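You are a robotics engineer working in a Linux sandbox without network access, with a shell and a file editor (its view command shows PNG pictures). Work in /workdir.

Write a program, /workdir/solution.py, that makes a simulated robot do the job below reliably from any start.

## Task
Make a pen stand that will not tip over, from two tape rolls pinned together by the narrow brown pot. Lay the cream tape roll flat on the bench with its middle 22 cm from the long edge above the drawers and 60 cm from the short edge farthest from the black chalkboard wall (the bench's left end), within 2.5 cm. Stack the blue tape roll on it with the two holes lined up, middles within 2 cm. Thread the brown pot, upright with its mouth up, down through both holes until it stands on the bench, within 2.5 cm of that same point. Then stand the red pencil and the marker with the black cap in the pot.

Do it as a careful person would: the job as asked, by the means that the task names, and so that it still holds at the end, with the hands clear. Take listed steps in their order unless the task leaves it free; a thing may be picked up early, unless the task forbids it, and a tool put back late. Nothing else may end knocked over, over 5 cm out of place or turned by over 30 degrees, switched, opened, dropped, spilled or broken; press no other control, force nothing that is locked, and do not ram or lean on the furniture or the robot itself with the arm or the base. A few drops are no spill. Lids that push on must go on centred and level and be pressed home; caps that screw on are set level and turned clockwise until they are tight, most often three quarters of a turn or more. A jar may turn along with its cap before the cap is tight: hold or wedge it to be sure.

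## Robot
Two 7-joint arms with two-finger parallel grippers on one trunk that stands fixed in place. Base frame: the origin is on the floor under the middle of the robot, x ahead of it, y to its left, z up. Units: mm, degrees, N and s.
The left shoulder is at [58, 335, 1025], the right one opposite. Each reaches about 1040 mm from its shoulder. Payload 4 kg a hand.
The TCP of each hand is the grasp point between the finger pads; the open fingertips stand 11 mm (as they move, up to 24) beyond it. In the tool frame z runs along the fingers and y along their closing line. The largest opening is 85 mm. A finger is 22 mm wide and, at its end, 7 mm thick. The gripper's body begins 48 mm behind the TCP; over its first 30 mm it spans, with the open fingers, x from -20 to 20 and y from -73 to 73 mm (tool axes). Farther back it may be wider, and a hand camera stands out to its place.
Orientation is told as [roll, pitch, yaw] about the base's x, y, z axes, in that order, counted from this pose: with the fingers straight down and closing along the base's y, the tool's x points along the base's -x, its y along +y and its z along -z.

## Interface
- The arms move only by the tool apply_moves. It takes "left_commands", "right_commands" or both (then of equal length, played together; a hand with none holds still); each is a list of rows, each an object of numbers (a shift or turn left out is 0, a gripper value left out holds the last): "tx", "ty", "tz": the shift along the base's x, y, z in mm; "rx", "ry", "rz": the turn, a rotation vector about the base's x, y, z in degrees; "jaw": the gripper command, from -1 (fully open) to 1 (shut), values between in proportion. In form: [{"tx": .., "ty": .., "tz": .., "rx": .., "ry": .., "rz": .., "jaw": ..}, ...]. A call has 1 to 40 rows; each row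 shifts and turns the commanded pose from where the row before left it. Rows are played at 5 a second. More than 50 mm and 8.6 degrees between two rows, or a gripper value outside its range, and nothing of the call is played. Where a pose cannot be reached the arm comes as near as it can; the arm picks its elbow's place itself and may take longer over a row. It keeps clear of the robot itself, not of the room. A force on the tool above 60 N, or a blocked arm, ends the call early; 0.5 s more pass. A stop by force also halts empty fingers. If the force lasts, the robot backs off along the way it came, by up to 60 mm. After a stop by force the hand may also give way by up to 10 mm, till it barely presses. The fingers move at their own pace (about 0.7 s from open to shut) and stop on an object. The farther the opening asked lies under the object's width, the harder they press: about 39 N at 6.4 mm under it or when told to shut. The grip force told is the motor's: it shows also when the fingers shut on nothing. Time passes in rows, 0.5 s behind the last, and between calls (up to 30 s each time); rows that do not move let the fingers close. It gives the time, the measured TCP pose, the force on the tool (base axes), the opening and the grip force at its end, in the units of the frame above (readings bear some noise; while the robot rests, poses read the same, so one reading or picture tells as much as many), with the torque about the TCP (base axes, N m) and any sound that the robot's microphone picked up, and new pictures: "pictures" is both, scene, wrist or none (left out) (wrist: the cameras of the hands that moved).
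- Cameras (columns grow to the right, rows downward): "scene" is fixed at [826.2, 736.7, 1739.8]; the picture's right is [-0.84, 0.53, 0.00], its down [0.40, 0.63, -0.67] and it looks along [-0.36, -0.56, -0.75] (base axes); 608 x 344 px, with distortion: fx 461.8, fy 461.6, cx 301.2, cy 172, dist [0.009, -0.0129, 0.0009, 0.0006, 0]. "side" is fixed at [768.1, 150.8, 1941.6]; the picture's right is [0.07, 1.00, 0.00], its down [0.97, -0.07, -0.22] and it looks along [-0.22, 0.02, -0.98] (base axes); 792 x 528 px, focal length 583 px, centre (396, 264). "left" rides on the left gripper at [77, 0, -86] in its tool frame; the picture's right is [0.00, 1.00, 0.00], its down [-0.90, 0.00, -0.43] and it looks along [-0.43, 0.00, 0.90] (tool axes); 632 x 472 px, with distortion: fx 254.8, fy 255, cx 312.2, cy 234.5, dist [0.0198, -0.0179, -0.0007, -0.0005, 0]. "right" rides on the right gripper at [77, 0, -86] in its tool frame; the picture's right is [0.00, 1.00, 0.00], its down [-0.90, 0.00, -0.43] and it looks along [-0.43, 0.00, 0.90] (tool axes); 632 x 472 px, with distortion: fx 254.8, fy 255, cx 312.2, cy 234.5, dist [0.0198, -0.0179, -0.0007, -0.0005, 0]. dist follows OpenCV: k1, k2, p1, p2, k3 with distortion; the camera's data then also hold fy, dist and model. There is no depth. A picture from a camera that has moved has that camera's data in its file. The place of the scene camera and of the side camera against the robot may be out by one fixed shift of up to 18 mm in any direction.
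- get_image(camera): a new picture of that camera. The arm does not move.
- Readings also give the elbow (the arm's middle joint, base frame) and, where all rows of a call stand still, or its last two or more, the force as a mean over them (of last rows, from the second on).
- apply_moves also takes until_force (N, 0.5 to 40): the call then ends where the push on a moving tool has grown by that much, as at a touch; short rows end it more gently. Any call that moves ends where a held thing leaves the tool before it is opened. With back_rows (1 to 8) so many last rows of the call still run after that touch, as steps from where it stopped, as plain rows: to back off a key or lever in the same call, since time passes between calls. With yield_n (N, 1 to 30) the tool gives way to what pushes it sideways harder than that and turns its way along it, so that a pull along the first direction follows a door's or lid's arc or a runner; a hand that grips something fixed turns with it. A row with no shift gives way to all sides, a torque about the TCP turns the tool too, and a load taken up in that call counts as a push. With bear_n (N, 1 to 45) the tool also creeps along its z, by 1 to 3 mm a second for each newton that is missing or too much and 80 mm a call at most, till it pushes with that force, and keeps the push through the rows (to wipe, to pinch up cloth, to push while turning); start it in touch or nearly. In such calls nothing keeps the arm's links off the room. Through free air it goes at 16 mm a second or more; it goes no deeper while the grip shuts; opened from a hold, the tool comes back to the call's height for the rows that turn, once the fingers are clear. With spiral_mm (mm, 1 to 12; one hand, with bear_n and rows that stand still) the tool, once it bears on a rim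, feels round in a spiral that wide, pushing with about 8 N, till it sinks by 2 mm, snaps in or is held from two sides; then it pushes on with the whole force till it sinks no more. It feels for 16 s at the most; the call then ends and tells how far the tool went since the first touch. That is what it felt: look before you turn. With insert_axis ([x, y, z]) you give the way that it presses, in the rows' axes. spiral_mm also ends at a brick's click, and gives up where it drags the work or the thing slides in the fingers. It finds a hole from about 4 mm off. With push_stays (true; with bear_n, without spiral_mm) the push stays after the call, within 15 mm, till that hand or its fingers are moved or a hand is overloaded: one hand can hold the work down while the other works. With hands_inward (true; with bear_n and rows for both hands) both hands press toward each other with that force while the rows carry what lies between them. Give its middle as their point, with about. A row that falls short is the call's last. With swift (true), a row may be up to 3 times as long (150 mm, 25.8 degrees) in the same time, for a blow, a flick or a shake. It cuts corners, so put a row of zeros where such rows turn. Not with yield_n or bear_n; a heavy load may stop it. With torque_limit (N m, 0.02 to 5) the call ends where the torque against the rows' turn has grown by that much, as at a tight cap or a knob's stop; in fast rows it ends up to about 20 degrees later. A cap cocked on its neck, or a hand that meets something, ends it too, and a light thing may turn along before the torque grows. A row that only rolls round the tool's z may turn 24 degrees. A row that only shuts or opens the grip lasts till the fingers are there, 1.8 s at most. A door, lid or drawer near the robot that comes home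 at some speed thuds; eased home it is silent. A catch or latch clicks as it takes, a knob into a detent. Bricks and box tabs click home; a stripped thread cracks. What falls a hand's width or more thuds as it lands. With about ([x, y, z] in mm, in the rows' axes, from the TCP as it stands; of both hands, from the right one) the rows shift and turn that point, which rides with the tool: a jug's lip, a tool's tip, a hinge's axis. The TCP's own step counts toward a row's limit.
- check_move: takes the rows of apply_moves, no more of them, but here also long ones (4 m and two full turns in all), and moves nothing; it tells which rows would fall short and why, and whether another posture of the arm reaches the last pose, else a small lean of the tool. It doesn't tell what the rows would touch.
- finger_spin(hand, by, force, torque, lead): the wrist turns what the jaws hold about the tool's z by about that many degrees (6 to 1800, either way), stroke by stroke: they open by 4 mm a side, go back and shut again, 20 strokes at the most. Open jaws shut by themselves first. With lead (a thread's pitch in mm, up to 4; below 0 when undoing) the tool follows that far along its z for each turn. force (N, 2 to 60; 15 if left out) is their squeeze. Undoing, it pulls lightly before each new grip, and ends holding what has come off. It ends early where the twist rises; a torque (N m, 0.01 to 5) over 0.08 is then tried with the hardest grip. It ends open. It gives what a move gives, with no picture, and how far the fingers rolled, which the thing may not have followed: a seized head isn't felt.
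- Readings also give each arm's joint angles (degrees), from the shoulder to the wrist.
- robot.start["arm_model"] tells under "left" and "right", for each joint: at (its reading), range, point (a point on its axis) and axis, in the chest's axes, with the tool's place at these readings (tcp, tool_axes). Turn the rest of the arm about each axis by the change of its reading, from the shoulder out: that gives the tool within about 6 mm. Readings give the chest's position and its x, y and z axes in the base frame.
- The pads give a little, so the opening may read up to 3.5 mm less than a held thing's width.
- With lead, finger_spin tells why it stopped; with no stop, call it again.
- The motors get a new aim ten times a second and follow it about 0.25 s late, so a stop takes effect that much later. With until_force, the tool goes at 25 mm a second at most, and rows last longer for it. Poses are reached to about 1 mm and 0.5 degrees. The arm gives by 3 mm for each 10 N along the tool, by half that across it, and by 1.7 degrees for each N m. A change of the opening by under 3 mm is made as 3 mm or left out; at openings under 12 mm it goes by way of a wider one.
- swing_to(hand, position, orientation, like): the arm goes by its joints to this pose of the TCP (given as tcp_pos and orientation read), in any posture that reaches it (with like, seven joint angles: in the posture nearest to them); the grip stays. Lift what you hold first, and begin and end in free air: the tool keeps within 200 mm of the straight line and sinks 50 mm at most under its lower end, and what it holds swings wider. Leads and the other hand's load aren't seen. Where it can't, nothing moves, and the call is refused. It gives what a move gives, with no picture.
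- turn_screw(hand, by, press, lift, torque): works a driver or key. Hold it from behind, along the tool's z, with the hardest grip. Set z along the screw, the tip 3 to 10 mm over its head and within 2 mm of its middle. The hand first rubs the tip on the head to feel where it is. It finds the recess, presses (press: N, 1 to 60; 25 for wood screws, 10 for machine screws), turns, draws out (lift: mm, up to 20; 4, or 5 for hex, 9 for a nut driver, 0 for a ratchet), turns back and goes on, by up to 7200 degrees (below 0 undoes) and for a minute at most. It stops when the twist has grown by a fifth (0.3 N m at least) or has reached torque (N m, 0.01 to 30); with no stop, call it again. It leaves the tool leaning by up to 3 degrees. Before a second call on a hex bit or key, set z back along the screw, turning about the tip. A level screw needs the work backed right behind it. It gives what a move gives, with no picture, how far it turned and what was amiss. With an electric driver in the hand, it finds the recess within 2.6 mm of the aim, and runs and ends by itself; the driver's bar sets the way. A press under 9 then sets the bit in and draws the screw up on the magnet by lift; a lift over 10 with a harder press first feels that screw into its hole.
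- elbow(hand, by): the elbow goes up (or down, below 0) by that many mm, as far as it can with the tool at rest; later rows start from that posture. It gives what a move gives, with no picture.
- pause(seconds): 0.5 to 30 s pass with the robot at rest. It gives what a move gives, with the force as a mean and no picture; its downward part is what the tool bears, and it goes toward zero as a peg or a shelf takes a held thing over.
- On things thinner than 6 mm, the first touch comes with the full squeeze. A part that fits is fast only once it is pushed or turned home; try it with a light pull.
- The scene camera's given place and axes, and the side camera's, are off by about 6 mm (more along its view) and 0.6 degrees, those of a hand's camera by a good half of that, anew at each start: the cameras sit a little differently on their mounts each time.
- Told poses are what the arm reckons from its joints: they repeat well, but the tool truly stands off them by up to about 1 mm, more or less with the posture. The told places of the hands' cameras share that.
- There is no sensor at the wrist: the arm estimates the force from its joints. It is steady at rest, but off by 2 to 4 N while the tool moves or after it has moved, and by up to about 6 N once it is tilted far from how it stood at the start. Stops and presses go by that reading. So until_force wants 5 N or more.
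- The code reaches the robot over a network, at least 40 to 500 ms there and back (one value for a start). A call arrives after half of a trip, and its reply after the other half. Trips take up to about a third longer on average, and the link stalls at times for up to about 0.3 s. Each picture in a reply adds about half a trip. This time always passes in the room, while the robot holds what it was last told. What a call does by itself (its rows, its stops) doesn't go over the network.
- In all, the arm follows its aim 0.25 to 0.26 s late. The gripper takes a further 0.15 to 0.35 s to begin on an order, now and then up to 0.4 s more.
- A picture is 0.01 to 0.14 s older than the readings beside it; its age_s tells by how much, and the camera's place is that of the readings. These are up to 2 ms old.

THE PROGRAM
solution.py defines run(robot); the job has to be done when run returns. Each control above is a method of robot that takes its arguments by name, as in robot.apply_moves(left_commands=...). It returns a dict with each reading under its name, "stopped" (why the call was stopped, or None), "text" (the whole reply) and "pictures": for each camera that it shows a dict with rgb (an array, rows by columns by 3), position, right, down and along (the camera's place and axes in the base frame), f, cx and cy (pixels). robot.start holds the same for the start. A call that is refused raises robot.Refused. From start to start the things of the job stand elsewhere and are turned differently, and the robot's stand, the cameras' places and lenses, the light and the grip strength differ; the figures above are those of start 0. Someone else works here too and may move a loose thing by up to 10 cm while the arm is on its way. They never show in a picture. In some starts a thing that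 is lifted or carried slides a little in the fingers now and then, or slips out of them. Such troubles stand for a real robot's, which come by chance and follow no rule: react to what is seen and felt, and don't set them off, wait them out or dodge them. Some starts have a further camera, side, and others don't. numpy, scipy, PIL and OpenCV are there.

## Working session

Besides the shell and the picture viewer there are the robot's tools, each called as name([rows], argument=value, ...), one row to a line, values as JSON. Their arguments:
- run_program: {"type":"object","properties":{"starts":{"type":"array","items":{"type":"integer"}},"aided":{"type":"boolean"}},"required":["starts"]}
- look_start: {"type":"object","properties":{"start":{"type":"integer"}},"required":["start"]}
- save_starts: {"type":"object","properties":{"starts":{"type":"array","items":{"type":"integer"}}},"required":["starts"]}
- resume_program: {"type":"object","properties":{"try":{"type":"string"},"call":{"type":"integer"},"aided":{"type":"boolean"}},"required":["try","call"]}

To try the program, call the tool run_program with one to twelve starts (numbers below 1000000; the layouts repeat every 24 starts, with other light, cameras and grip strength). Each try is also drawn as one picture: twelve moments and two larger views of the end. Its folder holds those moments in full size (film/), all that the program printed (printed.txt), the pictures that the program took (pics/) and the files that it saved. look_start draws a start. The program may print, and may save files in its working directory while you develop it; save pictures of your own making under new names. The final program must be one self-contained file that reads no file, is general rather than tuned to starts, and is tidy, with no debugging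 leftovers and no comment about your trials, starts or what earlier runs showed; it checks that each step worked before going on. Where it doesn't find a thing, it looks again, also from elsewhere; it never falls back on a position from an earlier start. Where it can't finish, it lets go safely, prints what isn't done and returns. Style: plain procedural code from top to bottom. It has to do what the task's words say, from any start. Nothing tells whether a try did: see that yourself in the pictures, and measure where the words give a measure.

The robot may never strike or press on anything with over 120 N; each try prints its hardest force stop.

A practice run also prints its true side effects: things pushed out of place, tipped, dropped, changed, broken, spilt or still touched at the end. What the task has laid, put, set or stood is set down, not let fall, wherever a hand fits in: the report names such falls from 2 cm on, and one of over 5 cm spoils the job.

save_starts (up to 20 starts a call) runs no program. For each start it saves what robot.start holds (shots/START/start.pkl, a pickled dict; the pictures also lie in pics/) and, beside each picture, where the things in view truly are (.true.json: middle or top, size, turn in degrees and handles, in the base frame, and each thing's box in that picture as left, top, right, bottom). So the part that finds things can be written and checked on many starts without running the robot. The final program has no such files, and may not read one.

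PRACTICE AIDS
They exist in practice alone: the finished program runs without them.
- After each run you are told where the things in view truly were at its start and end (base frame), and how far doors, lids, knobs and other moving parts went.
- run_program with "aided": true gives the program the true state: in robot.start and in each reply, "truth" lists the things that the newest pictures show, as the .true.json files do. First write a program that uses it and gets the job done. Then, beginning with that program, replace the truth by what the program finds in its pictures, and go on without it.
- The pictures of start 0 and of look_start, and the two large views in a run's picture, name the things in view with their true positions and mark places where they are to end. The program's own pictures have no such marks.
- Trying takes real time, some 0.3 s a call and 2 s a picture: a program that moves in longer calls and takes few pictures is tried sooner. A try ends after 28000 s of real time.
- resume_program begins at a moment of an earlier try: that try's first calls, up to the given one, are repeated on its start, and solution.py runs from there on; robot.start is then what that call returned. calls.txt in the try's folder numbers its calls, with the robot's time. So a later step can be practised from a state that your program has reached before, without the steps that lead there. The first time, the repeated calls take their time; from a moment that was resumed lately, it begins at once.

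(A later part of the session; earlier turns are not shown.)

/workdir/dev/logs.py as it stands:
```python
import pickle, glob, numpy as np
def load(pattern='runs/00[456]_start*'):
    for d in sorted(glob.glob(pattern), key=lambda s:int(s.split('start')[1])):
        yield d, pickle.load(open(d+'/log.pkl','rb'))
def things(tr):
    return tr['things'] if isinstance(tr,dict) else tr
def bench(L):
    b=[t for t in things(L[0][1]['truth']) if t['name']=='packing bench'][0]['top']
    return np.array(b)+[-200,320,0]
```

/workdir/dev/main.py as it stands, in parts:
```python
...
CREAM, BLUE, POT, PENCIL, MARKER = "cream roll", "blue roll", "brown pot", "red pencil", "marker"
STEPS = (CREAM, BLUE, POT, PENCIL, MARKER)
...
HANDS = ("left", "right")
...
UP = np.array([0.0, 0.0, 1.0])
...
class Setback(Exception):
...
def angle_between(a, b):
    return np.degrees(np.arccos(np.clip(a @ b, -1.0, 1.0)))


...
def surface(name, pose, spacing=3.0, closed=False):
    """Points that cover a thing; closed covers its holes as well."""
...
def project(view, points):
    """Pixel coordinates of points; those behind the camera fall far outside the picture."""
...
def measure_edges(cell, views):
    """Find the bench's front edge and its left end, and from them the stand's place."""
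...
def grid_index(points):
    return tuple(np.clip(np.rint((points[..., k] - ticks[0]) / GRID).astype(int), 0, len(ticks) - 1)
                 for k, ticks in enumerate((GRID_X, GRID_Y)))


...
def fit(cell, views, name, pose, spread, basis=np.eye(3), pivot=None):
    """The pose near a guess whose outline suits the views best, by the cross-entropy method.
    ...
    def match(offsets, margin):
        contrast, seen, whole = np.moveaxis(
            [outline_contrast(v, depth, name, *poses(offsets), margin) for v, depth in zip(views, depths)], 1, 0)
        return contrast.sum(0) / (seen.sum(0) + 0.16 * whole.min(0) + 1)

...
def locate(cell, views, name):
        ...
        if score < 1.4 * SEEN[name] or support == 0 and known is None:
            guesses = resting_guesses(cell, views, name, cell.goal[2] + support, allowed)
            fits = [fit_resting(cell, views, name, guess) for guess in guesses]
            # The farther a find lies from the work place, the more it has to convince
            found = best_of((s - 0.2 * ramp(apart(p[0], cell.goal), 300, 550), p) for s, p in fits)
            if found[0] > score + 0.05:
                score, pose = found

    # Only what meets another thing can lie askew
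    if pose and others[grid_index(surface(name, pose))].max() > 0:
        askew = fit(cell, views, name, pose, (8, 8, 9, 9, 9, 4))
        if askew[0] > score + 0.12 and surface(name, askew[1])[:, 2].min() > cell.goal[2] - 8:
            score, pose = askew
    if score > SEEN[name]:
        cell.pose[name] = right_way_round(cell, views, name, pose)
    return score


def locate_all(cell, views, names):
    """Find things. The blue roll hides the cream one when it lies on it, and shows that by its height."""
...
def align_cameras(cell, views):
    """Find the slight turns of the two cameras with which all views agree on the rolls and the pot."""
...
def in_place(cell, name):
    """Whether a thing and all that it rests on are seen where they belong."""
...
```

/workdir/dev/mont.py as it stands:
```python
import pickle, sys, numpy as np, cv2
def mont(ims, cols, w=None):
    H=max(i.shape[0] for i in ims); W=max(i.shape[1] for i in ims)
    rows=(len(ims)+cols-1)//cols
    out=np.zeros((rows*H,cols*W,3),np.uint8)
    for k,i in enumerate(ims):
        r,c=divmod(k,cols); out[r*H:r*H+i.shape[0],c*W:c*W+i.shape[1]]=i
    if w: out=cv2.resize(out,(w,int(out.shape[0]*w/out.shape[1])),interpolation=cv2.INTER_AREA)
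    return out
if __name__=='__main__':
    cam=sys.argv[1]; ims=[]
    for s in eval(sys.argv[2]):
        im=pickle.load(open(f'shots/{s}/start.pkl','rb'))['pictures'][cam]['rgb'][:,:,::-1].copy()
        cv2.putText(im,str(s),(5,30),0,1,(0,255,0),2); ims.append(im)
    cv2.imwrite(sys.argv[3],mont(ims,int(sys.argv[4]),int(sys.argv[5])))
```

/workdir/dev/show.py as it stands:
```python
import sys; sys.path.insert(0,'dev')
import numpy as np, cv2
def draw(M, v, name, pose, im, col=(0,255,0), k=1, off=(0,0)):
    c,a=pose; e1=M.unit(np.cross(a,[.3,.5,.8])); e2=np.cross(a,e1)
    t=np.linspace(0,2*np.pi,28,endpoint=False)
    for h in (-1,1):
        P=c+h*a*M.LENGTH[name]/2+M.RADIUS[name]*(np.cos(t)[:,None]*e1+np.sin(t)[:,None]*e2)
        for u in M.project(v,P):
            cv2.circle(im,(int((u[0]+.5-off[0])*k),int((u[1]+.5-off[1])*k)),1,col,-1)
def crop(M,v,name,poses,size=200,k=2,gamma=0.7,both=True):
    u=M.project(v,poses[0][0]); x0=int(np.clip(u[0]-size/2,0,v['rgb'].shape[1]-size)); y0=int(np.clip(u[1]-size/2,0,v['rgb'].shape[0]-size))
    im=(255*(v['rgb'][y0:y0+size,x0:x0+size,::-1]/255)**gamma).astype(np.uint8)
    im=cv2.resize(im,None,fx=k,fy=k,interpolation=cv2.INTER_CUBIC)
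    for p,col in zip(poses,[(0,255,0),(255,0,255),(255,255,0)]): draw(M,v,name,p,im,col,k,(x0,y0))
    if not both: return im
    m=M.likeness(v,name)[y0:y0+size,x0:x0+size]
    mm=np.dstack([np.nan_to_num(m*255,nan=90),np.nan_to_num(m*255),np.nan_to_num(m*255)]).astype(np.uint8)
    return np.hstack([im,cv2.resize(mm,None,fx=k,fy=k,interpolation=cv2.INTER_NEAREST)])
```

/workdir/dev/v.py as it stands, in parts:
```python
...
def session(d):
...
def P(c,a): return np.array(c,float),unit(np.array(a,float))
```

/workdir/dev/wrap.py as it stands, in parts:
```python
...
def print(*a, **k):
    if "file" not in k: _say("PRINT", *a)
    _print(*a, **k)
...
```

```bash
cd /workdir && cut -c1-170 runs/022_start101/dbg.txt | awk '$1>=198 && $1<=290' ; cat > dev/t20.py <<'EOF'
import sys; sys.path.insert(0,'/workdir/dev')
from v import *
L,cell,view=session('runs/022_start101')
for k in range(222,290):
    t,r=L[k]
    if r['call']=='get_image': print(k,t[-40:],r['args'])
    else: print(k,t[-50:],[r[h+'_tcp_pos'] for h in HANDS],[r[h+'_force'] for h in HANDS],r['stopped'])
EOF
python dev/t20.py | sed -n 1,32p
```

```text
198     touch -3.8 [21 29 0] [26 44 -6 69 12 39 -16]
204 locate blue roll 0.87 [710.4 3.9 887.8] [0.00 0.00 1.00] 
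204 locate brown pot 0.51 [708.7 4.3 900.3] [0.00 0.00 1.00] 
204 locate red pencil 0.87 [625.3 -231.8 854.3] [0.90 0.44 -0.00] 
204 locate marker 0.71 [620.6 231.8 858.8] [0.90 -0.45 0.00] 
204 GRASP red pencil right [680.1 -205.2 875.0] [26 -0 0] direct True cost -0
206     keep_aim red pencil 0.85 [625.1 -231.0 854.3] [0.90 0.44 -0.00] moved [-0.1 0.8 0.0] 0.1 
208     keep_aim red pencil 0.85 [625.1 -230.9 854.3] [0.90 0.44 -0.00] moved [0.1 0.1 0.0] 0.0 
211     touch -1.8 [26 -0 0] [9 53 -6 56 5 72 12]
213     keep_aim red pencil 0.81 [624.3 -231.6 854.3] [0.89 0.45 -0.00] moved [-0.7 -0.6 0.0] 0.8 
218     measure_load red pencil 0.84 [724.3 3.0 1062.6] [0.07 0.01 1.00] moved [2.1 -1.0 -3.2] 1.5 
218     measure_stand brown pot 0.38 [709.9 3.1 900.3] [0.00 0.00 1.00] moved [1.2 -1.3 0.0] 0.0 
221     touch 1.3 [26 85 4] [28 45 2 112 -1 -62 -5]
227 locate blue roll 0.87 [710.3 3.9 887.8] [0.00 0.00 1.00] 
227 locate brown pot 0.48 [709.1 3.5 900.3] [0.00 0.00 1.00] 
227 locate red pencil 0.81 [727.5 0.5 941.0] [0.22 -0.09 0.97] 
227 locate marker 0.71 [620.3 231.9 858.8] [0.89 -0.45 0.00] 
227 GRASP marker left [667.7 208.2 874.0] [-27 -0 0] direct True cost -9
229     keep_aim marker 0.80 [622.5 231.7 858.8] [0.90 -0.44 0.00] moved [2.1 -0.2 0.0] 0.7 
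231     keep_aim marker 0.72 [621.4 232.2 858.8] [0.91 -0.42 0.00] moved [-0.2 0.1 0.0] 0.9 
234     touch -1.4 [-25 -0 0] [14 51 7 59 -5 70 17]
236     keep_aim marker 0.46 [606.6 239.0 858.8] [0.91 -0.42 0.00] moved [-15.0 6.9 0.0] 0.2 
241     measure_load marker 0.46 [704.9 -6.6 1044.2] [-0.01 -0.00 1.00] moved [0.5 0.4 -2.8] 0.6 
241     measure_stand brown pot 0.37 [708.3 4.6 900.3] [0.00 0.00 1.00] moved [-0.9 1.1 0.0] 0.0 
244     touch -1.5 [-24 90 -0] [36 52 8 115 -6 -76 -6]
251 locate blue roll 0.86 [710.5 3.9 887.8] [0.00 0.00 1.00] 
251 locate brown pot 0.52 [702.2 4.2 901.6] [0.18 0.01 0.98] 
251 locate red pencil 0.81 [728.3 -0.2 942.9] [0.21 -0.09 0.97] 
251 locate marker 0.64 [706.4 -9.5 920.2] [-0.01 -0.00 1.00] 
251 GRASP marker right [692.4 -16.5 973.1] [27 90 0] direct True cost 9
253     keep_aim marker 0.69 [709.1 -6.5 920.2] [-0.01 -0.00 1.00] moved [2.7 3.0 0.0] 0.0 
255     keep_aim marker 0.71 [709.4 -6.5 920.2] [-0.01 -0.00 1.00] moved [0.3 -0.0 0.0] 0.0 
258     keep_aim marker 0.68 [704.7 -9.5 920.3] [-0.01 -0.00 1.00] moved [-4.7 -3.0 0.0] 0.0 
262     measure_load marker 0.44 [623.4 -227.6 890.9] [0.88 0.46 0.07] moved [3.7 0.2 6.4] 3.9 
264     touch 8.9 [27 -0 -0] [10 51 -5 59 4 70 13]
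266 PRINT Setback: the hand has no room to put the marker down
269 locate blue roll 0.87 [710.4 3.9 887.8] [0.00 0.00 1.00] 
269 locate brown pot 0.55 [703.0 3.6 901.6] [0.18 0.02 0.98] 
269 locate red pencil 0.80 [728.3 -0.0 943.8] [0.21 -0.09 0.97] 
269 locate marker 0.70 [620.6 -225.9 858.8] [0.88 0.48 0.00] 
269 GRASP red pencil left [723.1 3.6 1007.9] [-27 77 -1] direct True cost -0
271     keep_aim red pencil 0.69 [726.3 2.2 943.8] [0.21 -0.09 0.97] moved [-2.1 2.2 0.0] 0.1 
273     keep_aim red pencil 0.71 [726.0 2.5 944.1] [0.21 -0.09 0.97] moved [-0.4 0.3 0.0] 0.2 
276     keep_aim red pencil 0.64 [726.3 2.7 944.2] [0.21 -0.09 0.97] moved [0.3 0.2 0.0] 0.4 
280     measure_load red pencil 0.25 [629.1 228.8 872.2] [0.88 -0.43 0.19] moved [5.1 -2.7 -8.0] 11.1 
283     touch 2.1 [-27 0 -0] [12 52 2 56 -2 72 17]
288 locate blue roll 0.86 [710.3 3.9 887.8] [0.00 0.00 1.00] 
288 locate brown pot 0.55 [702.8 2.7 901.6] [0.18 0.03 0.98] 
288 locate red pencil 0.85 [626.3 231.0 854.3] [0.89 -0.45 -0.00] 
288 locate marker 0.69 [620.5 -226.0 858.8] [0.88 0.48 0.00] 
288 GRASP brown pot left [706.2 2.9 936.5] [12 30 1] direct True cost 58
290     keep_aim brown pot 0.75 [701.2 3.7 901.6] [0.18 0.02 0.98] moved [-1.6 1.1 0.0] 0.1 
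222 run/_recover/do_step/let_go/set_jaws/play [[640.1, 168.6, 1045.9], [708.6, -4.7, 1007.3]] [[0.4, -1.3, 1.3], [0.5, -2.0, -2.8]] None
223 run/_recover/do_step/let_go/rise/follow/play [[640.1, 168.6, 1045.8], [708.9, -4.7, 1077.3]] [[0.3, -1.3, 1.2], [-0.7, -0.4, -3.8]] None
224 /survey/look_from/go_to_lookout/travel/follow/play [[487.7, 335.2, 1189.3], [709.0, -4.7, 1077.1]] [[0.3, -0.5, -0.1], [-0.7, -1.0, -4.0]] None
225 /survey/look_from/go_to_lookout/travel/follow/play [[487.8, 335.2, 1189.0], [488.1, -335.3, 1190.0]] [[0.6, -0.6, -0.6], [1.2, -0.3, -2.1]] None
226 run/_recover/survey/look_from/look {'camera': 'left'}
227 run/_recover/survey/look_from/look {'camera': 'right'}
228 run/_recover/do_step/pick_up/travel/follow/play [[667.6, 207.9, 984.9], [488.2, -335.2, 1189.8]] [[-0.1, -1.1, 0.9], [0.3, -0.1, -2.7]] None
229 n/_recover/do_step/pick_up/keep_aim/look {'camera': 'left'}
230 run/_recover/do_step/pick_up/slide/follow/play [[669.6, 209.1, 923.3], [488.3, -335.0, 1189.8]] [[0.3, -0.2, 1.4], [0.4, -0.2, -2.6]] None
231 n/_recover/do_step/pick_up/keep_aim/look {'camera': 'left'}
232 run/_recover/do_step/pick_up/slide/follow/play [[669.4, 210.8, 909.2], [488.3, -335.1, 1189.8]] [[-1.3, 1.1, 1.5], [0.5, 0.1, -2.6]] None
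233 _step/pick_up/g/feel_for_support/slide/follow/play [[669.6, 209.6, 881.4], [488.3, -335.1, 1189.8]] [[2.1, 0.6, 2.8], [0.4, 0.0, -2.6]] None
234 _step/pick_up/g/feel_for_support/slide/follow/play [[669.5, 209.7, 872.6], [488.2, -335.1, 1189.8]] [[-1.0, 0.6, 3.6], [0.3, 0.0, -2.6]] stopped in row 7 (left hand): the force on the tool changed by as much as was asked; the commanded pose now lies on the row's line, as far along as the tool got
235 run/_recover/do_step/pick_up/rise/follow/play [[669.7, 209.7, 874.5], [488.3, -335.0, 1189.8]] [[0.5, -1.3, 1.8], [0.4, 0.0, -2.6]] None
236 n/_recover/do_step/pick_up/keep_aim/look {'camera': 'left'}
237 run/_recover/do_step/pick_up/set_jaws/play [[669.7, 209.7, 874.4], [488.3, -335.0, 1189.8]] [[0.5, -1.3, 1.8], [0.4, 0.0, -2.6]] None
238 run/_recover/do_step/set_down/travel/follow/play [[690.2, -0.9, 1100.5], [488.2, -335.1, 1189.8]] [[-0.2, -0.9, -0.1], [0.1, -0.4, -2.3]] None
239 er/do_step/set_down/watch_stand/travel/follow/play [[690.6, -0.7, 1100.0], [640.1, -163.6, 1045.3]] [[0.7, -1.1, 0.0], [-1.0, -0.2, -2.1]] None
240 run/_recover/do_step/set_down/look {'camera': 'left'}
241 run/_recover/do_step/set_down/look {'camera': 'right'}
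242 run/_recover/do_step/set_down/slide/follow/play [[690.5, -1.9, 1103.8], [639.8, -164.1, 1045.8]] [[1.6, -0.8, -0.1], [-1.1, -0.3, -2.1]] None
243 step/set_down/g/feel_for_support/slide/follow/play [[690.6, -1.1, 986.9], [639.8, -164.1, 1045.8]] [[0.0, -1.6, -0.4], [-1.1, -0.4, -2.1]] None
244 step/set_down/g/feel_for_support/slide/follow/play [[690.6, -1.3, 977.7], [639.8, -164.1, 1045.8]] [[0.4, -1.0, 1.0], [-1.1, -0.3, -2.1]] stopped in row 8 (left hand): the force on the tool changed by as much as was asked; the commanded pose now lies on the row's line, as far along as the tool got
245 run/_recover/do_step/let_go/set_jaws/play [[690.4, -1.5, 977.2], [639.8, -164.1, 1045.8]] [[0.6, -1.0, 0.0], [-1.2, -0.3, -2.0]] None
246 run/_recover/do_step/let_go/rise/follow/play [[690.0, -1.7, 1047.3], [639.8, -164.2, 1045.7]] [[0.6, -1.7, 1.6], [-1.1, -0.3, -2.0]] None
247 /survey/look_from/go_to_lookout/travel/follow/play [[690.0, -1.8, 1047.2], [488.3, -335.5, 1190.4]] [[-0.3, -1.6, -0.3], [-0.2, 0.2, -2.6]] None
248 /survey/look_from/go_to_lookout/travel/follow/play [[489.1, 334.4, 1190.1], [488.5, -335.4, 1190.1]] [[0.1, -1.3, -0.8], [-0.8, 0.0, -2.9]] None
249 run/_recover/survey/look_from/go_to_lookout [[489.4, 334.5, 1189.8], [488.5, -335.4, 1190.1]] [[-0.9, -2.5, 0.4], [-0.8, 0.1, -2.9]] None
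250 run/_recover/survey/look_from/look {'camera': 'left'}
251 run/_recover/survey/look_from/look {'camera': 'right'}
252 run/_recover/do_step/pick_up/travel/follow/play [[489.2, 334.4, 1190.0], [622.2, -51.1, 1050.1]] [[-0.5, -0.3, 0.5], [0.7, -0.8, -2.7]] None
253 n/_recover/do_step/pick_up/keep_aim/look {'camera': 'right'}
```

```bash
cd /workdir && cat > dev/t20.py <<'EOF'
import sys; sys.path.insert(0,'/workdir/dev')
from v import *
L,cell,view=session('runs/022_start101')
tiles=[]
for k in (226,227,241,250,251,253,287,288,290):
    if L[k][1]['call']!='get_image': print('no',k); continue
    v=view(k)
    c=project(v,np.array([710,3,930.])).astype(int)
    im=np.pad(v['rgb'].astype(np.uint8),((150,150),(150,150),(0,0)))
    r=60 if k in (226,227,250,251,287,288) else 130
    t=cv2.resize(im[c[1]+150-r:c[1]+150+r,c[0]+150-r:c[0]+150+r],(420,420),interpolation=cv2.INTER_CUBIC)
    cv2.putText(t,str(k),(5,20),0,0.7,(255,255,0),2)
    tiles.append(t)
cv2.imwrite('/workdir/dev/o1.png',np.vstack([np.hstack(tiles[i:i+3]) for i in (0,3,6)])[...,::-1])
EOF
python dev/t20.py
```

```text
(no output)
```

View /workdir/dev/o1.png

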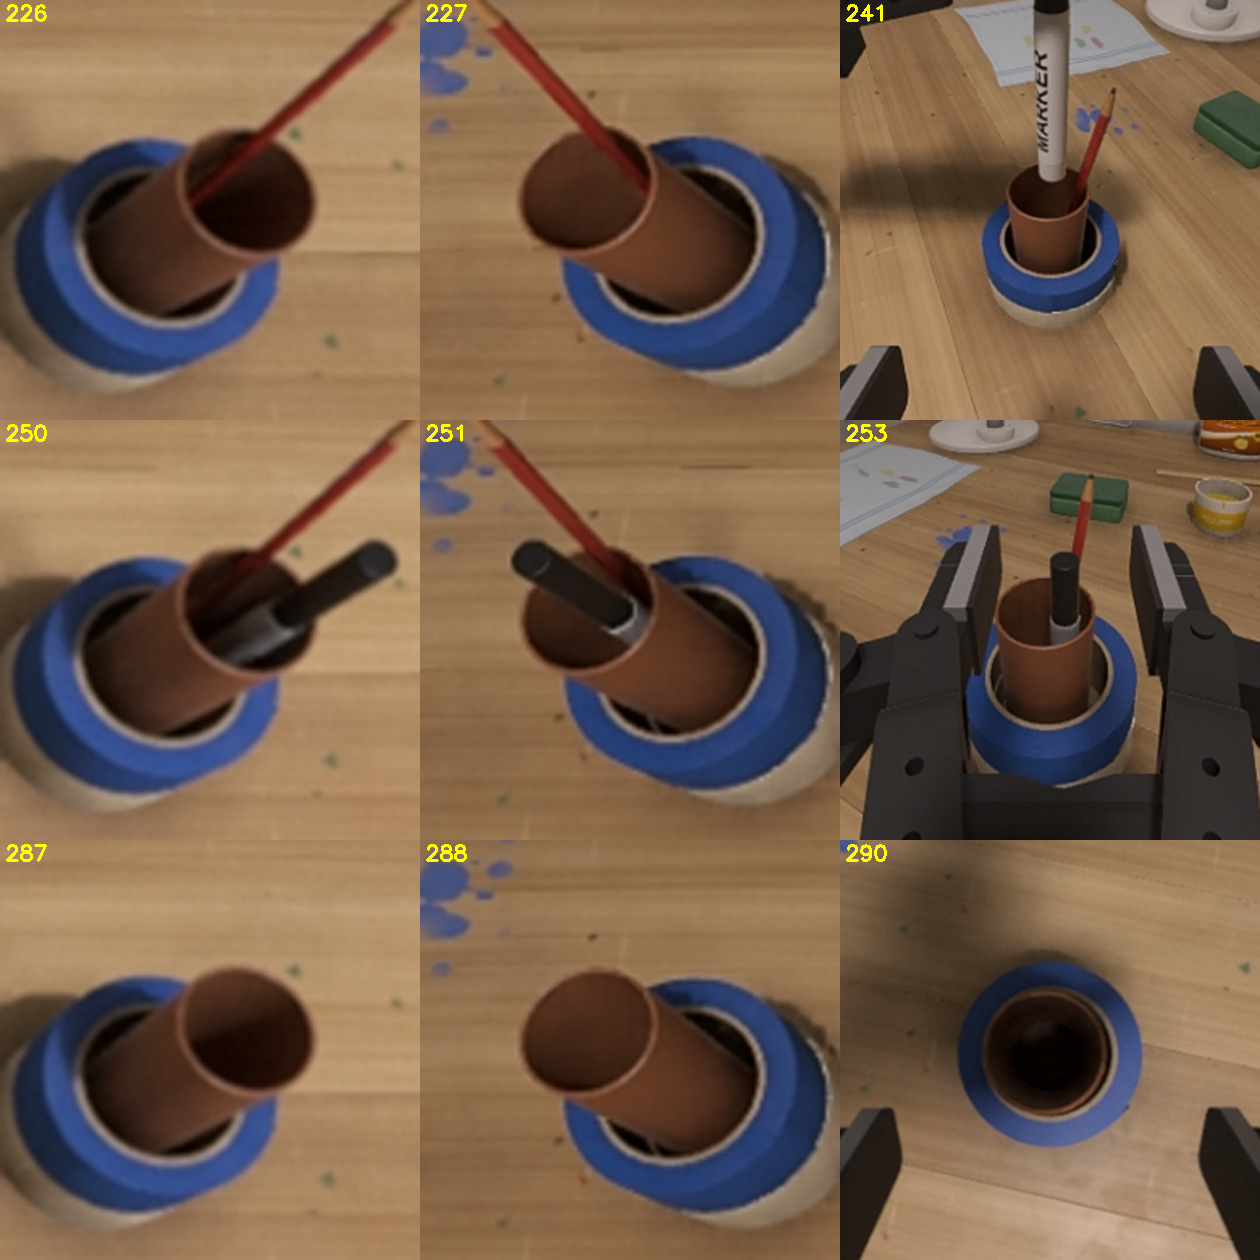

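```bash
cd /workdir && cat > dev/t21.py <<'EOF'
import sys,glob,re; sys.path.insert(0,'/workdir/dev')
from v import *
from multiprocessing import Pool
def one(d):
    L,cell,view=session(d)
    idx=[k for k,(t,r) in enumerate(L) if k and r['call']=='get_image' and 'measure_bench' in t][:4]
    views=[view(k) for k in idx]
    measure_edges(cell,views); locate_all(cell,views,STEPS); align_cameras(cell,views)
    last={}
    for l in open(d+'/dbg.txt'):
        m=re.match(r'\d+ locate (.*?) [\d.-]+ \[(.*?)\] \[(.*?)\]',l)
        if m: last[m[1]]=P(m[2].split(),m[3].split())
    last[CREAM]=(np.array([*last[BLUE][0][:2],cell.goal[2]+12.5]),UP)
    last[POT]=(np.array([*last[POT][0][:2],cell.goal[2]+50]),UP)
    idx=[k for k,(t,r) in enumerate(L) if k and r['call']=='get_image' and 'survey' in t][-2:]
    views=[view(k) for k in idx]
    out=[]
    f0=M.fit
    for seed in range(3):
        cell.random=np.random.default_rng(seed)
        cell.pose=dict(last)
        rec={}
        def fit2(cell,views,name,pose,spread,*a,**k):
            r=f0(cell,views,name,pose,spread,*a,**k)
            rec.setdefault(name,[]).append((tuple(spread),r))
            return r
        M.fit=fit2
        M.locate_all(cell,views,STEPS)
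        M.fit=f0
        s=f"{d[5:]:13s}"
        for name in (BLUE,POT):
            fits=rec[name]; ask=[r for sp,r in fits if sp==(8,8,9,9,9,4)]
            rest=[r for sp,r in fits if sp!=(8,8,9,9,9,4)]
            far=max([r[0] for r in rest if np.linalg.norm(r[1][0]-last[name][0])>12],default=0)
            s+=f" | {name[:4]} {rest[0][0]:.2f} far {far:.2f}"
            if ask: s+=f" ask {ask[0][0]-rest[0][0]:+.2f} t{angle_between(ask[0][1][1],UP):4.1f} dz{ask[0][1][0][2]-last[name][0][2]:+5.1f}"
        s+=' | '+''.join('Y' if in_place(cell,n) else 'N' for n in STEPS)
        out.append(s)
    return out
if __name__=='__main__':
    ds=[d for p in sys.argv[1:] for d in sorted(glob.glob(p))]
    with Pool(2) as p:
        for o in p.imap(one,ds): print('\n'.join(o),flush=True)
EOF
OMP_NUM_THREADS=1 timeout 570 python dev/t21.py 'runs/020*' 'runs/014_start2[0-35]' 'runs/013*'
```

```text
020_start100  | blue 0.87 far 0.00 ask +0.00 t 0.8 dz +0.3 | brow 0.47 far 0.00 ask +0.08 t11.4 dz -0.5 | YYYYY
020_start100  | blue 0.87 far 0.00 ask +0.00 t 1.0 dz +0.3 | brow 0.47 far 0.00 ask +0.06 t11.0 dz +0.2 | YYYYY
020_start100  | blue 0.87 far 0.00 ask +0.00 t 0.9 dz +0.3 | brow 0.47 far 0.00 ask +0.07 t10.5 dz +0.6 | YYYYY
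020_start101  | blue 0.87 far 0.00 ask +0.00 t 0.9 dz -0.1 | brow 0.45 far 0.32 ask +0.10 t10.1 dz -2.5 | YYYYY
020_start101  | blue 0.87 far 0.00 ask +0.00 t 0.9 dz -0.1 | brow 0.46 far 0.31 ask +0.09 t10.3 dz -2.4 | YYYYY
020_start101  | blue 0.87 far 0.00 ask +0.00 t 0.9 dz -0.1 | brow 0.46 far 0.32 ask +0.09 t10.6 dz -2.2 | YYYYY
020_start102  | blue 0.86 far 0.00 ask +0.01 t 0.8 dz -0.9 | brow 0.45 far 0.25 ask +0.08 t10.9 dz -1.5 | YYYYY
020_start102  | blue 0.86 far 0.00 ask +0.01 t 0.7 dz -0.9 | brow 0.45 far 0.25 ask +0.08 t10.6 dz -1.9 | YYYYY
020_start102  | blue 0.86 far 0.00 ask +0.01 t 0.7 dz -0.8 | brow 0.45 far 0.26 ask +0.07 t10.7 dz -1.9 | YYYYY
020_start103  | blue 0.88 far 0.00 ask +0.00 t 0.8 dz -0.1 | brow 0.50 far 0.00 ask +0.06 t 8.5 dz -0.3 | YYYYY
020_start103  | blue 0.88 far 0.00 ask +0.00 t 0.7 dz -0.1 | brow 0.50 far 0.00 ask +0.06 t 8.3 dz -0.2 | YYYYY
020_start103  | blue 0.88 far 0.00 ask +0.00 t 0.7 dz -0.1 | brow 0.49 far 0.00 ask +0.07 t 8.0 dz +0.1 | YYYYY
020_start104  | blue 0.88 far 0.00 ask +0.00 t 0.6 dz -0.1 | brow 0.47 far 0.00 ask +0.06 t11.5 dz -0.4 | YYYYY
020_start104  | blue 0.88 far 0.00 ask +0.00 t 0.6 dz -0.1 | brow 0.47 far 0.00 ask +0.09 t 9.0 dz -2.2 | YYYYY
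020_start104  | blue 0.88 far 0.00 ask +0.00 t 0.6 dz -0.1 | brow 0.47 far 0.00 ask +0.09 t 9.3 dz -1.9 | YYYYY
020_start105  | blue 0.88 far 0.00 ask +0.00 t 0.3 dz -0.3 | brow 0.49 far 0.00 ask +0.07 t 7.5 dz +0.1 | YYYYY
020_start105  | blue 0.88 far 0.00 ask +0.00 t 0.2 dz -0.3 | brow 0.50 far 0.00 ask +0.06 t 7.6 dz +0.2 | YYYYY
020_start105  | blue 0.88 far 0.00 ask +0.00 t 0.2 dz -0.3 | brow 0.49 far 0.00 ask +0.07 t 6.6 dz -0.0 | YYYYY
020_start106  | blue 0.87 far 0.00 ask +0.00 t 0.9 dz +0.0 | brow 0.47 far 0.00 ask +0.03 t 7.9 dz -0.9 | YYYYY
020_start106  | blue 0.87 far 0.00 ask +0.00 t 0.9 dz +0.0 | brow 0.48 far 0.00 ask +0.03 t 6.6 dz -1.2 | YYYYY
020_start106  | blue 0.87 far 0.00 ask +0.00 t 0.8 dz -0.0 | brow 0.47 far 0.00 ask +0.01 t 4.2 dz -1.6 | YYYYY
020_start107  | blue 0.88 far 0.00 ask +0.00 t 0.2 dz -0.2 | brow 0.48 far 0.00 ask +0.02 t 4.8 dz -2.1 | YYYYY
020_start107  | blue 0.88 far 0.00 ask +0.00 t 0.3 dz -0.1 | brow 0.48 far 0.00 ask +0.06 t 9.7 dz +0.1 | YYYYY
020_start107  | blue 0.88 far 0.00 ask +0.00 t 0.2 dz -0.1 | brow 0.48 far 0.00 ask +0.06 t 9.7 dz +0.1 | YYYYY
020_start96   | blue 0.86 far 0.00 ask +0.01 t 0.4 dz -1.1 | brow 0.51 far 0.00 ask +0.04 t 8.8 dz -1.1 | YYYYY
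020_start96   | blue 0.86 far 0.00 ask +0.02 t 0.4 dz -1.1 | brow 0.50 far 0.00 ask +0.06 t10.8 dz -0.9 | YYYYY
020_start96   | blue 0.86 far 0.00 ask +0.02 t 0.5 dz -1.1 | brow 0.51 far 0.00 ask +0.03 t 6.9 dz -1.0 | YYYYY
020_start97   | blue 0.84 far 0.00 ask +0.02 t 0.6 dz -1.2 | brow 0.44 far 0.29 ask +0.05 t 4.9 dz -2.1 | YYYYY
020_start97   | blue 0.84 far 0.00 ask +0.02 t 0.7 dz -1.2 | brow 0.44 far 0.29 ask +0.07 t 6.6 dz -3.2 | YYYYY
020_start97   | blue 0.84 far 0.00 ask +0.02 t 0.7 dz -1.1 | brow 0.43 far 0.29 ask +0.08 t 8.9 dz -3.2 | YYYYY
020_start98   | blue 0.86 far 0.00 ask +0.00 t 0.8 dz -0.3 | brow 0.47 far 0.00 ask +0.07 t 8.9 dz -0.9 | YYYYY
020_start98   | blue 0.86 far 0.00 ask +0.00 t 0.8 dz -0.2 | brow 0.47 far 0.00 ask +0.07 t 8.8 dz -0.7 | YYYYY
020_start98   | blue 0.86 far 0.00 ask +0.00 t 0.8 dz -0.2 | brow 0.46 far 0.00 ask +0.07 t 8.9 dz -0.7 | YYYYY
020_start99   | blue 0.88 far 0.00 ask +0.00 t 1.0 dz +0.2 | brow 0.44 far 0.29 ask +0.10 t 7.9 dz +0.1 | YYYYY
020_start99   | blue 0.88 far 0.00 ask +0.00 t 0.9 dz +0.1 | brow 0.46 far 0.00 ask +0.08 t 7.9 dz +0.1 | YYYYY
020_start99   | blue 0.88 far 0.00 ask +0.00 t 0.9 dz +0.1 | brow 0.46 far 0.00 ask +0.08 t 8.0 dz +0.0 | YYYYY
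014_start20   | blue 0.86 far 0.00 ask +0.02 t 0.7 dz -1.2 | brow 0.48 far 0.00 ask +0.07 t 8.1 dz -1.1 | YYYYY
014_start20   | blue 0.86 far 0.00 ask +0.02 t 0.7 dz -1.2 | brow 0.49 far 0.00 ask +0.07 t 8.1 dz -1.0 | YYYYY
014_start20   | blue 0.86 far 0.00 ask +0.02 t 0.7 dz -1.2 | brow 0.49 far 0.00 ask +0.07 t 8.2 dz -1.1 | YYYYY
014_start21   | blue 0.83 far 0.00 ask +0.01 t 1.4 dz -1.1 | brow 0.47 far 0.00 ask +0.07 t 8.6 dz -0.3 | YYYYY
014_start21   | blue 0.83 far 0.00 ask +0.01 t 1.3 dz -1.1 | brow 0.47 far 0.00 ask +0.08 t 8.1 dz -1.1 | YYYYY
014_start21   | blue 0.83 far 0.00 ask +0.01 t 1.5 dz -1.2 | brow 0.47 far 0.00 ask +0.08 t 8.0 dz -1.2 | YYYYY
014_start22   | blue 0.86 far 0.00 ask +0.01 t 0.7 dz -1.2 | brow 0.48 far 0.00 ask +0.07 t10.2 dz +0.1 | YYYYY
014_start22   | blue 0.86 far 0.00 ask +0.01 t 0.6 dz -1.1 | brow 0.48 far 0.00 ask +0.07 t10.2 dz -0.1 | YYYYY
014_start22   | blue 0.86 far 0.00 ask +0.01 t 0.7 dz -1.0 | brow 0.49 far 0.00 ask +0.06 t10.3 dz +0.1 | YYYYY
014_start23   | blue 0.88 far 0.00 ask +0.00 t 0.1 dz -0.3 | brow 0.47 far 0.00 ask +0.05 t10.1 dz -2.0 | YYYYY
014_start23   | blue 0.88 far 0.00 ask +0.00 t 0.1 dz -0.3 | brow 0.47 far 0.00 ask +0.05 t10.2 dz -2.1 | YYYYY
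014_start23   | blue 0.88 far 0.00 ask +0.00 t 0.0 dz -0.3 | brow 0.46 far 0.00 ask +0.05 t10.4 dz -2.3 | YYYYY
014_start25   | blue 0.86 far 0.00 ask +0.01 t 0.9 dz -0.7 | brow 0.48 far 0.00 ask +0.08 t 9.8 dz -0.6 | YYYYY
014_start25   | blue 0.86 far 0.00 ask +0.01 t 0.9 dz -0.7 | brow 0.48 far 0.00 ask +0.08 t10.5 dz -1.2 | YYYYY
014_start25   | blue 0.86 far 0.00 ask +0.01 t 0.9 dz -0.7 | brow 0.48 far 0.00 ask +0.08 t10.8 dz -1.5 | YYYYY
013_start16   | blue 0.88 far 0.00 ask +0.00 t 0.2 dz -0.3 | brow 0.48 far 0.00 ask +0.05 t10.8 dz -0.6 | YYYYY
013_start16   | blue 0.88 far 0.00 ask +0.00 t 0.2 dz -0.3 | brow 0.48 far 0.00 ask +0.05 t10.9 dz -0.2 | YYYYY
013_start16   | blue 0.88 far 0.00 ask +0.00 t 0.2 dz -0.3 | brow 0.48 far 0.00 ask +0.05 t10.2 dz -0.7 | YYYYY
013_start17   | blue 0.86 far 0.00 ask +0.00 t 1.2 dz -0.5 | brow 0.40 far 0.25 ask +0.13 t 9.7 dz -0.4 | YYYYY
013_start17   | blue 0.86 far 0.00 ask +0.00 t 1.2 dz -0.5 | brow 0.40 far 0.26 ask +0.13 t10.0 dz -0.4 | YYYYY
013_start17   | blue 0.86 far 0.00 ask +0.00 t 1.2 dz -0.5 | brow 0.40 far 0.25 ask +0.12 t 9.5 dz +0.2 | YYYYY
013_start19   | blue 0.86 far 0.00 ask +0.01 t 1.3 dz +0.7 | brow 0.45 far 0.25 ask +0.06 t 9.0 dz -0.1 | YYYYY
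013_start19   | blue 0.86 far 0.00 ask +0.01 t 1.0 dz +0.7 | brow 0.44 far 0.24 ask +0.06 t 8.6 dz +0.1 | YYYYY
013_start19   | blue 0.86 far 0.00 ask +0.01 t 1.1 dz +0.7 | brow 0.44 far 0.24 ask +0.07 t 8.8 dz -0.1 | YYYYY
```

```bash
cd /workdir && python - <<'EOF'
p='dev/main.py'
s=open(p).read()
def rep(a,b):
    global s
    assert s.count(a)==1,(a,s.count(a))
    s=s.replace(a,b)
rep('''    # Only what meets another thing can lie askew
    if pose and others[grid_index(surface(name, pose))].max() > 0:
        askew = fit(cell, views, name, pose, (8, 8, 9, 9, 9, 4))
        if askew[0] > score + 0.12 and surface(name, askew[1])[:, 2].min() > cell.goal[2] - 8:
            score, pose = askew
''','''    # Only what meets another thing can lie askew, and a pot on the bench that leans but little rights itself
    if pose and others[grid_index(surface(name, pose))].max() > 0:
        askew_score, askew = fit(cell, views, name, pose, (8, 8, 9, 9, 9, 4))
        lowest = surface(name, askew)[:, 2].min() - cell.goal[2]
        unstable = name == POT and lowest < 8 and angle_between(askew[1], UP) < 20
        if askew_score > score + 0.12 and lowest > -8 and not unstable:
            score, pose = askew_score, askew
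''')
open(p,'w').write(s)
EOF
cat dev/main.py dev/wrap.py > solution.py; python -c "import ast;ast.parse(open('solution.py').read())"
```

```text
(no output)
```

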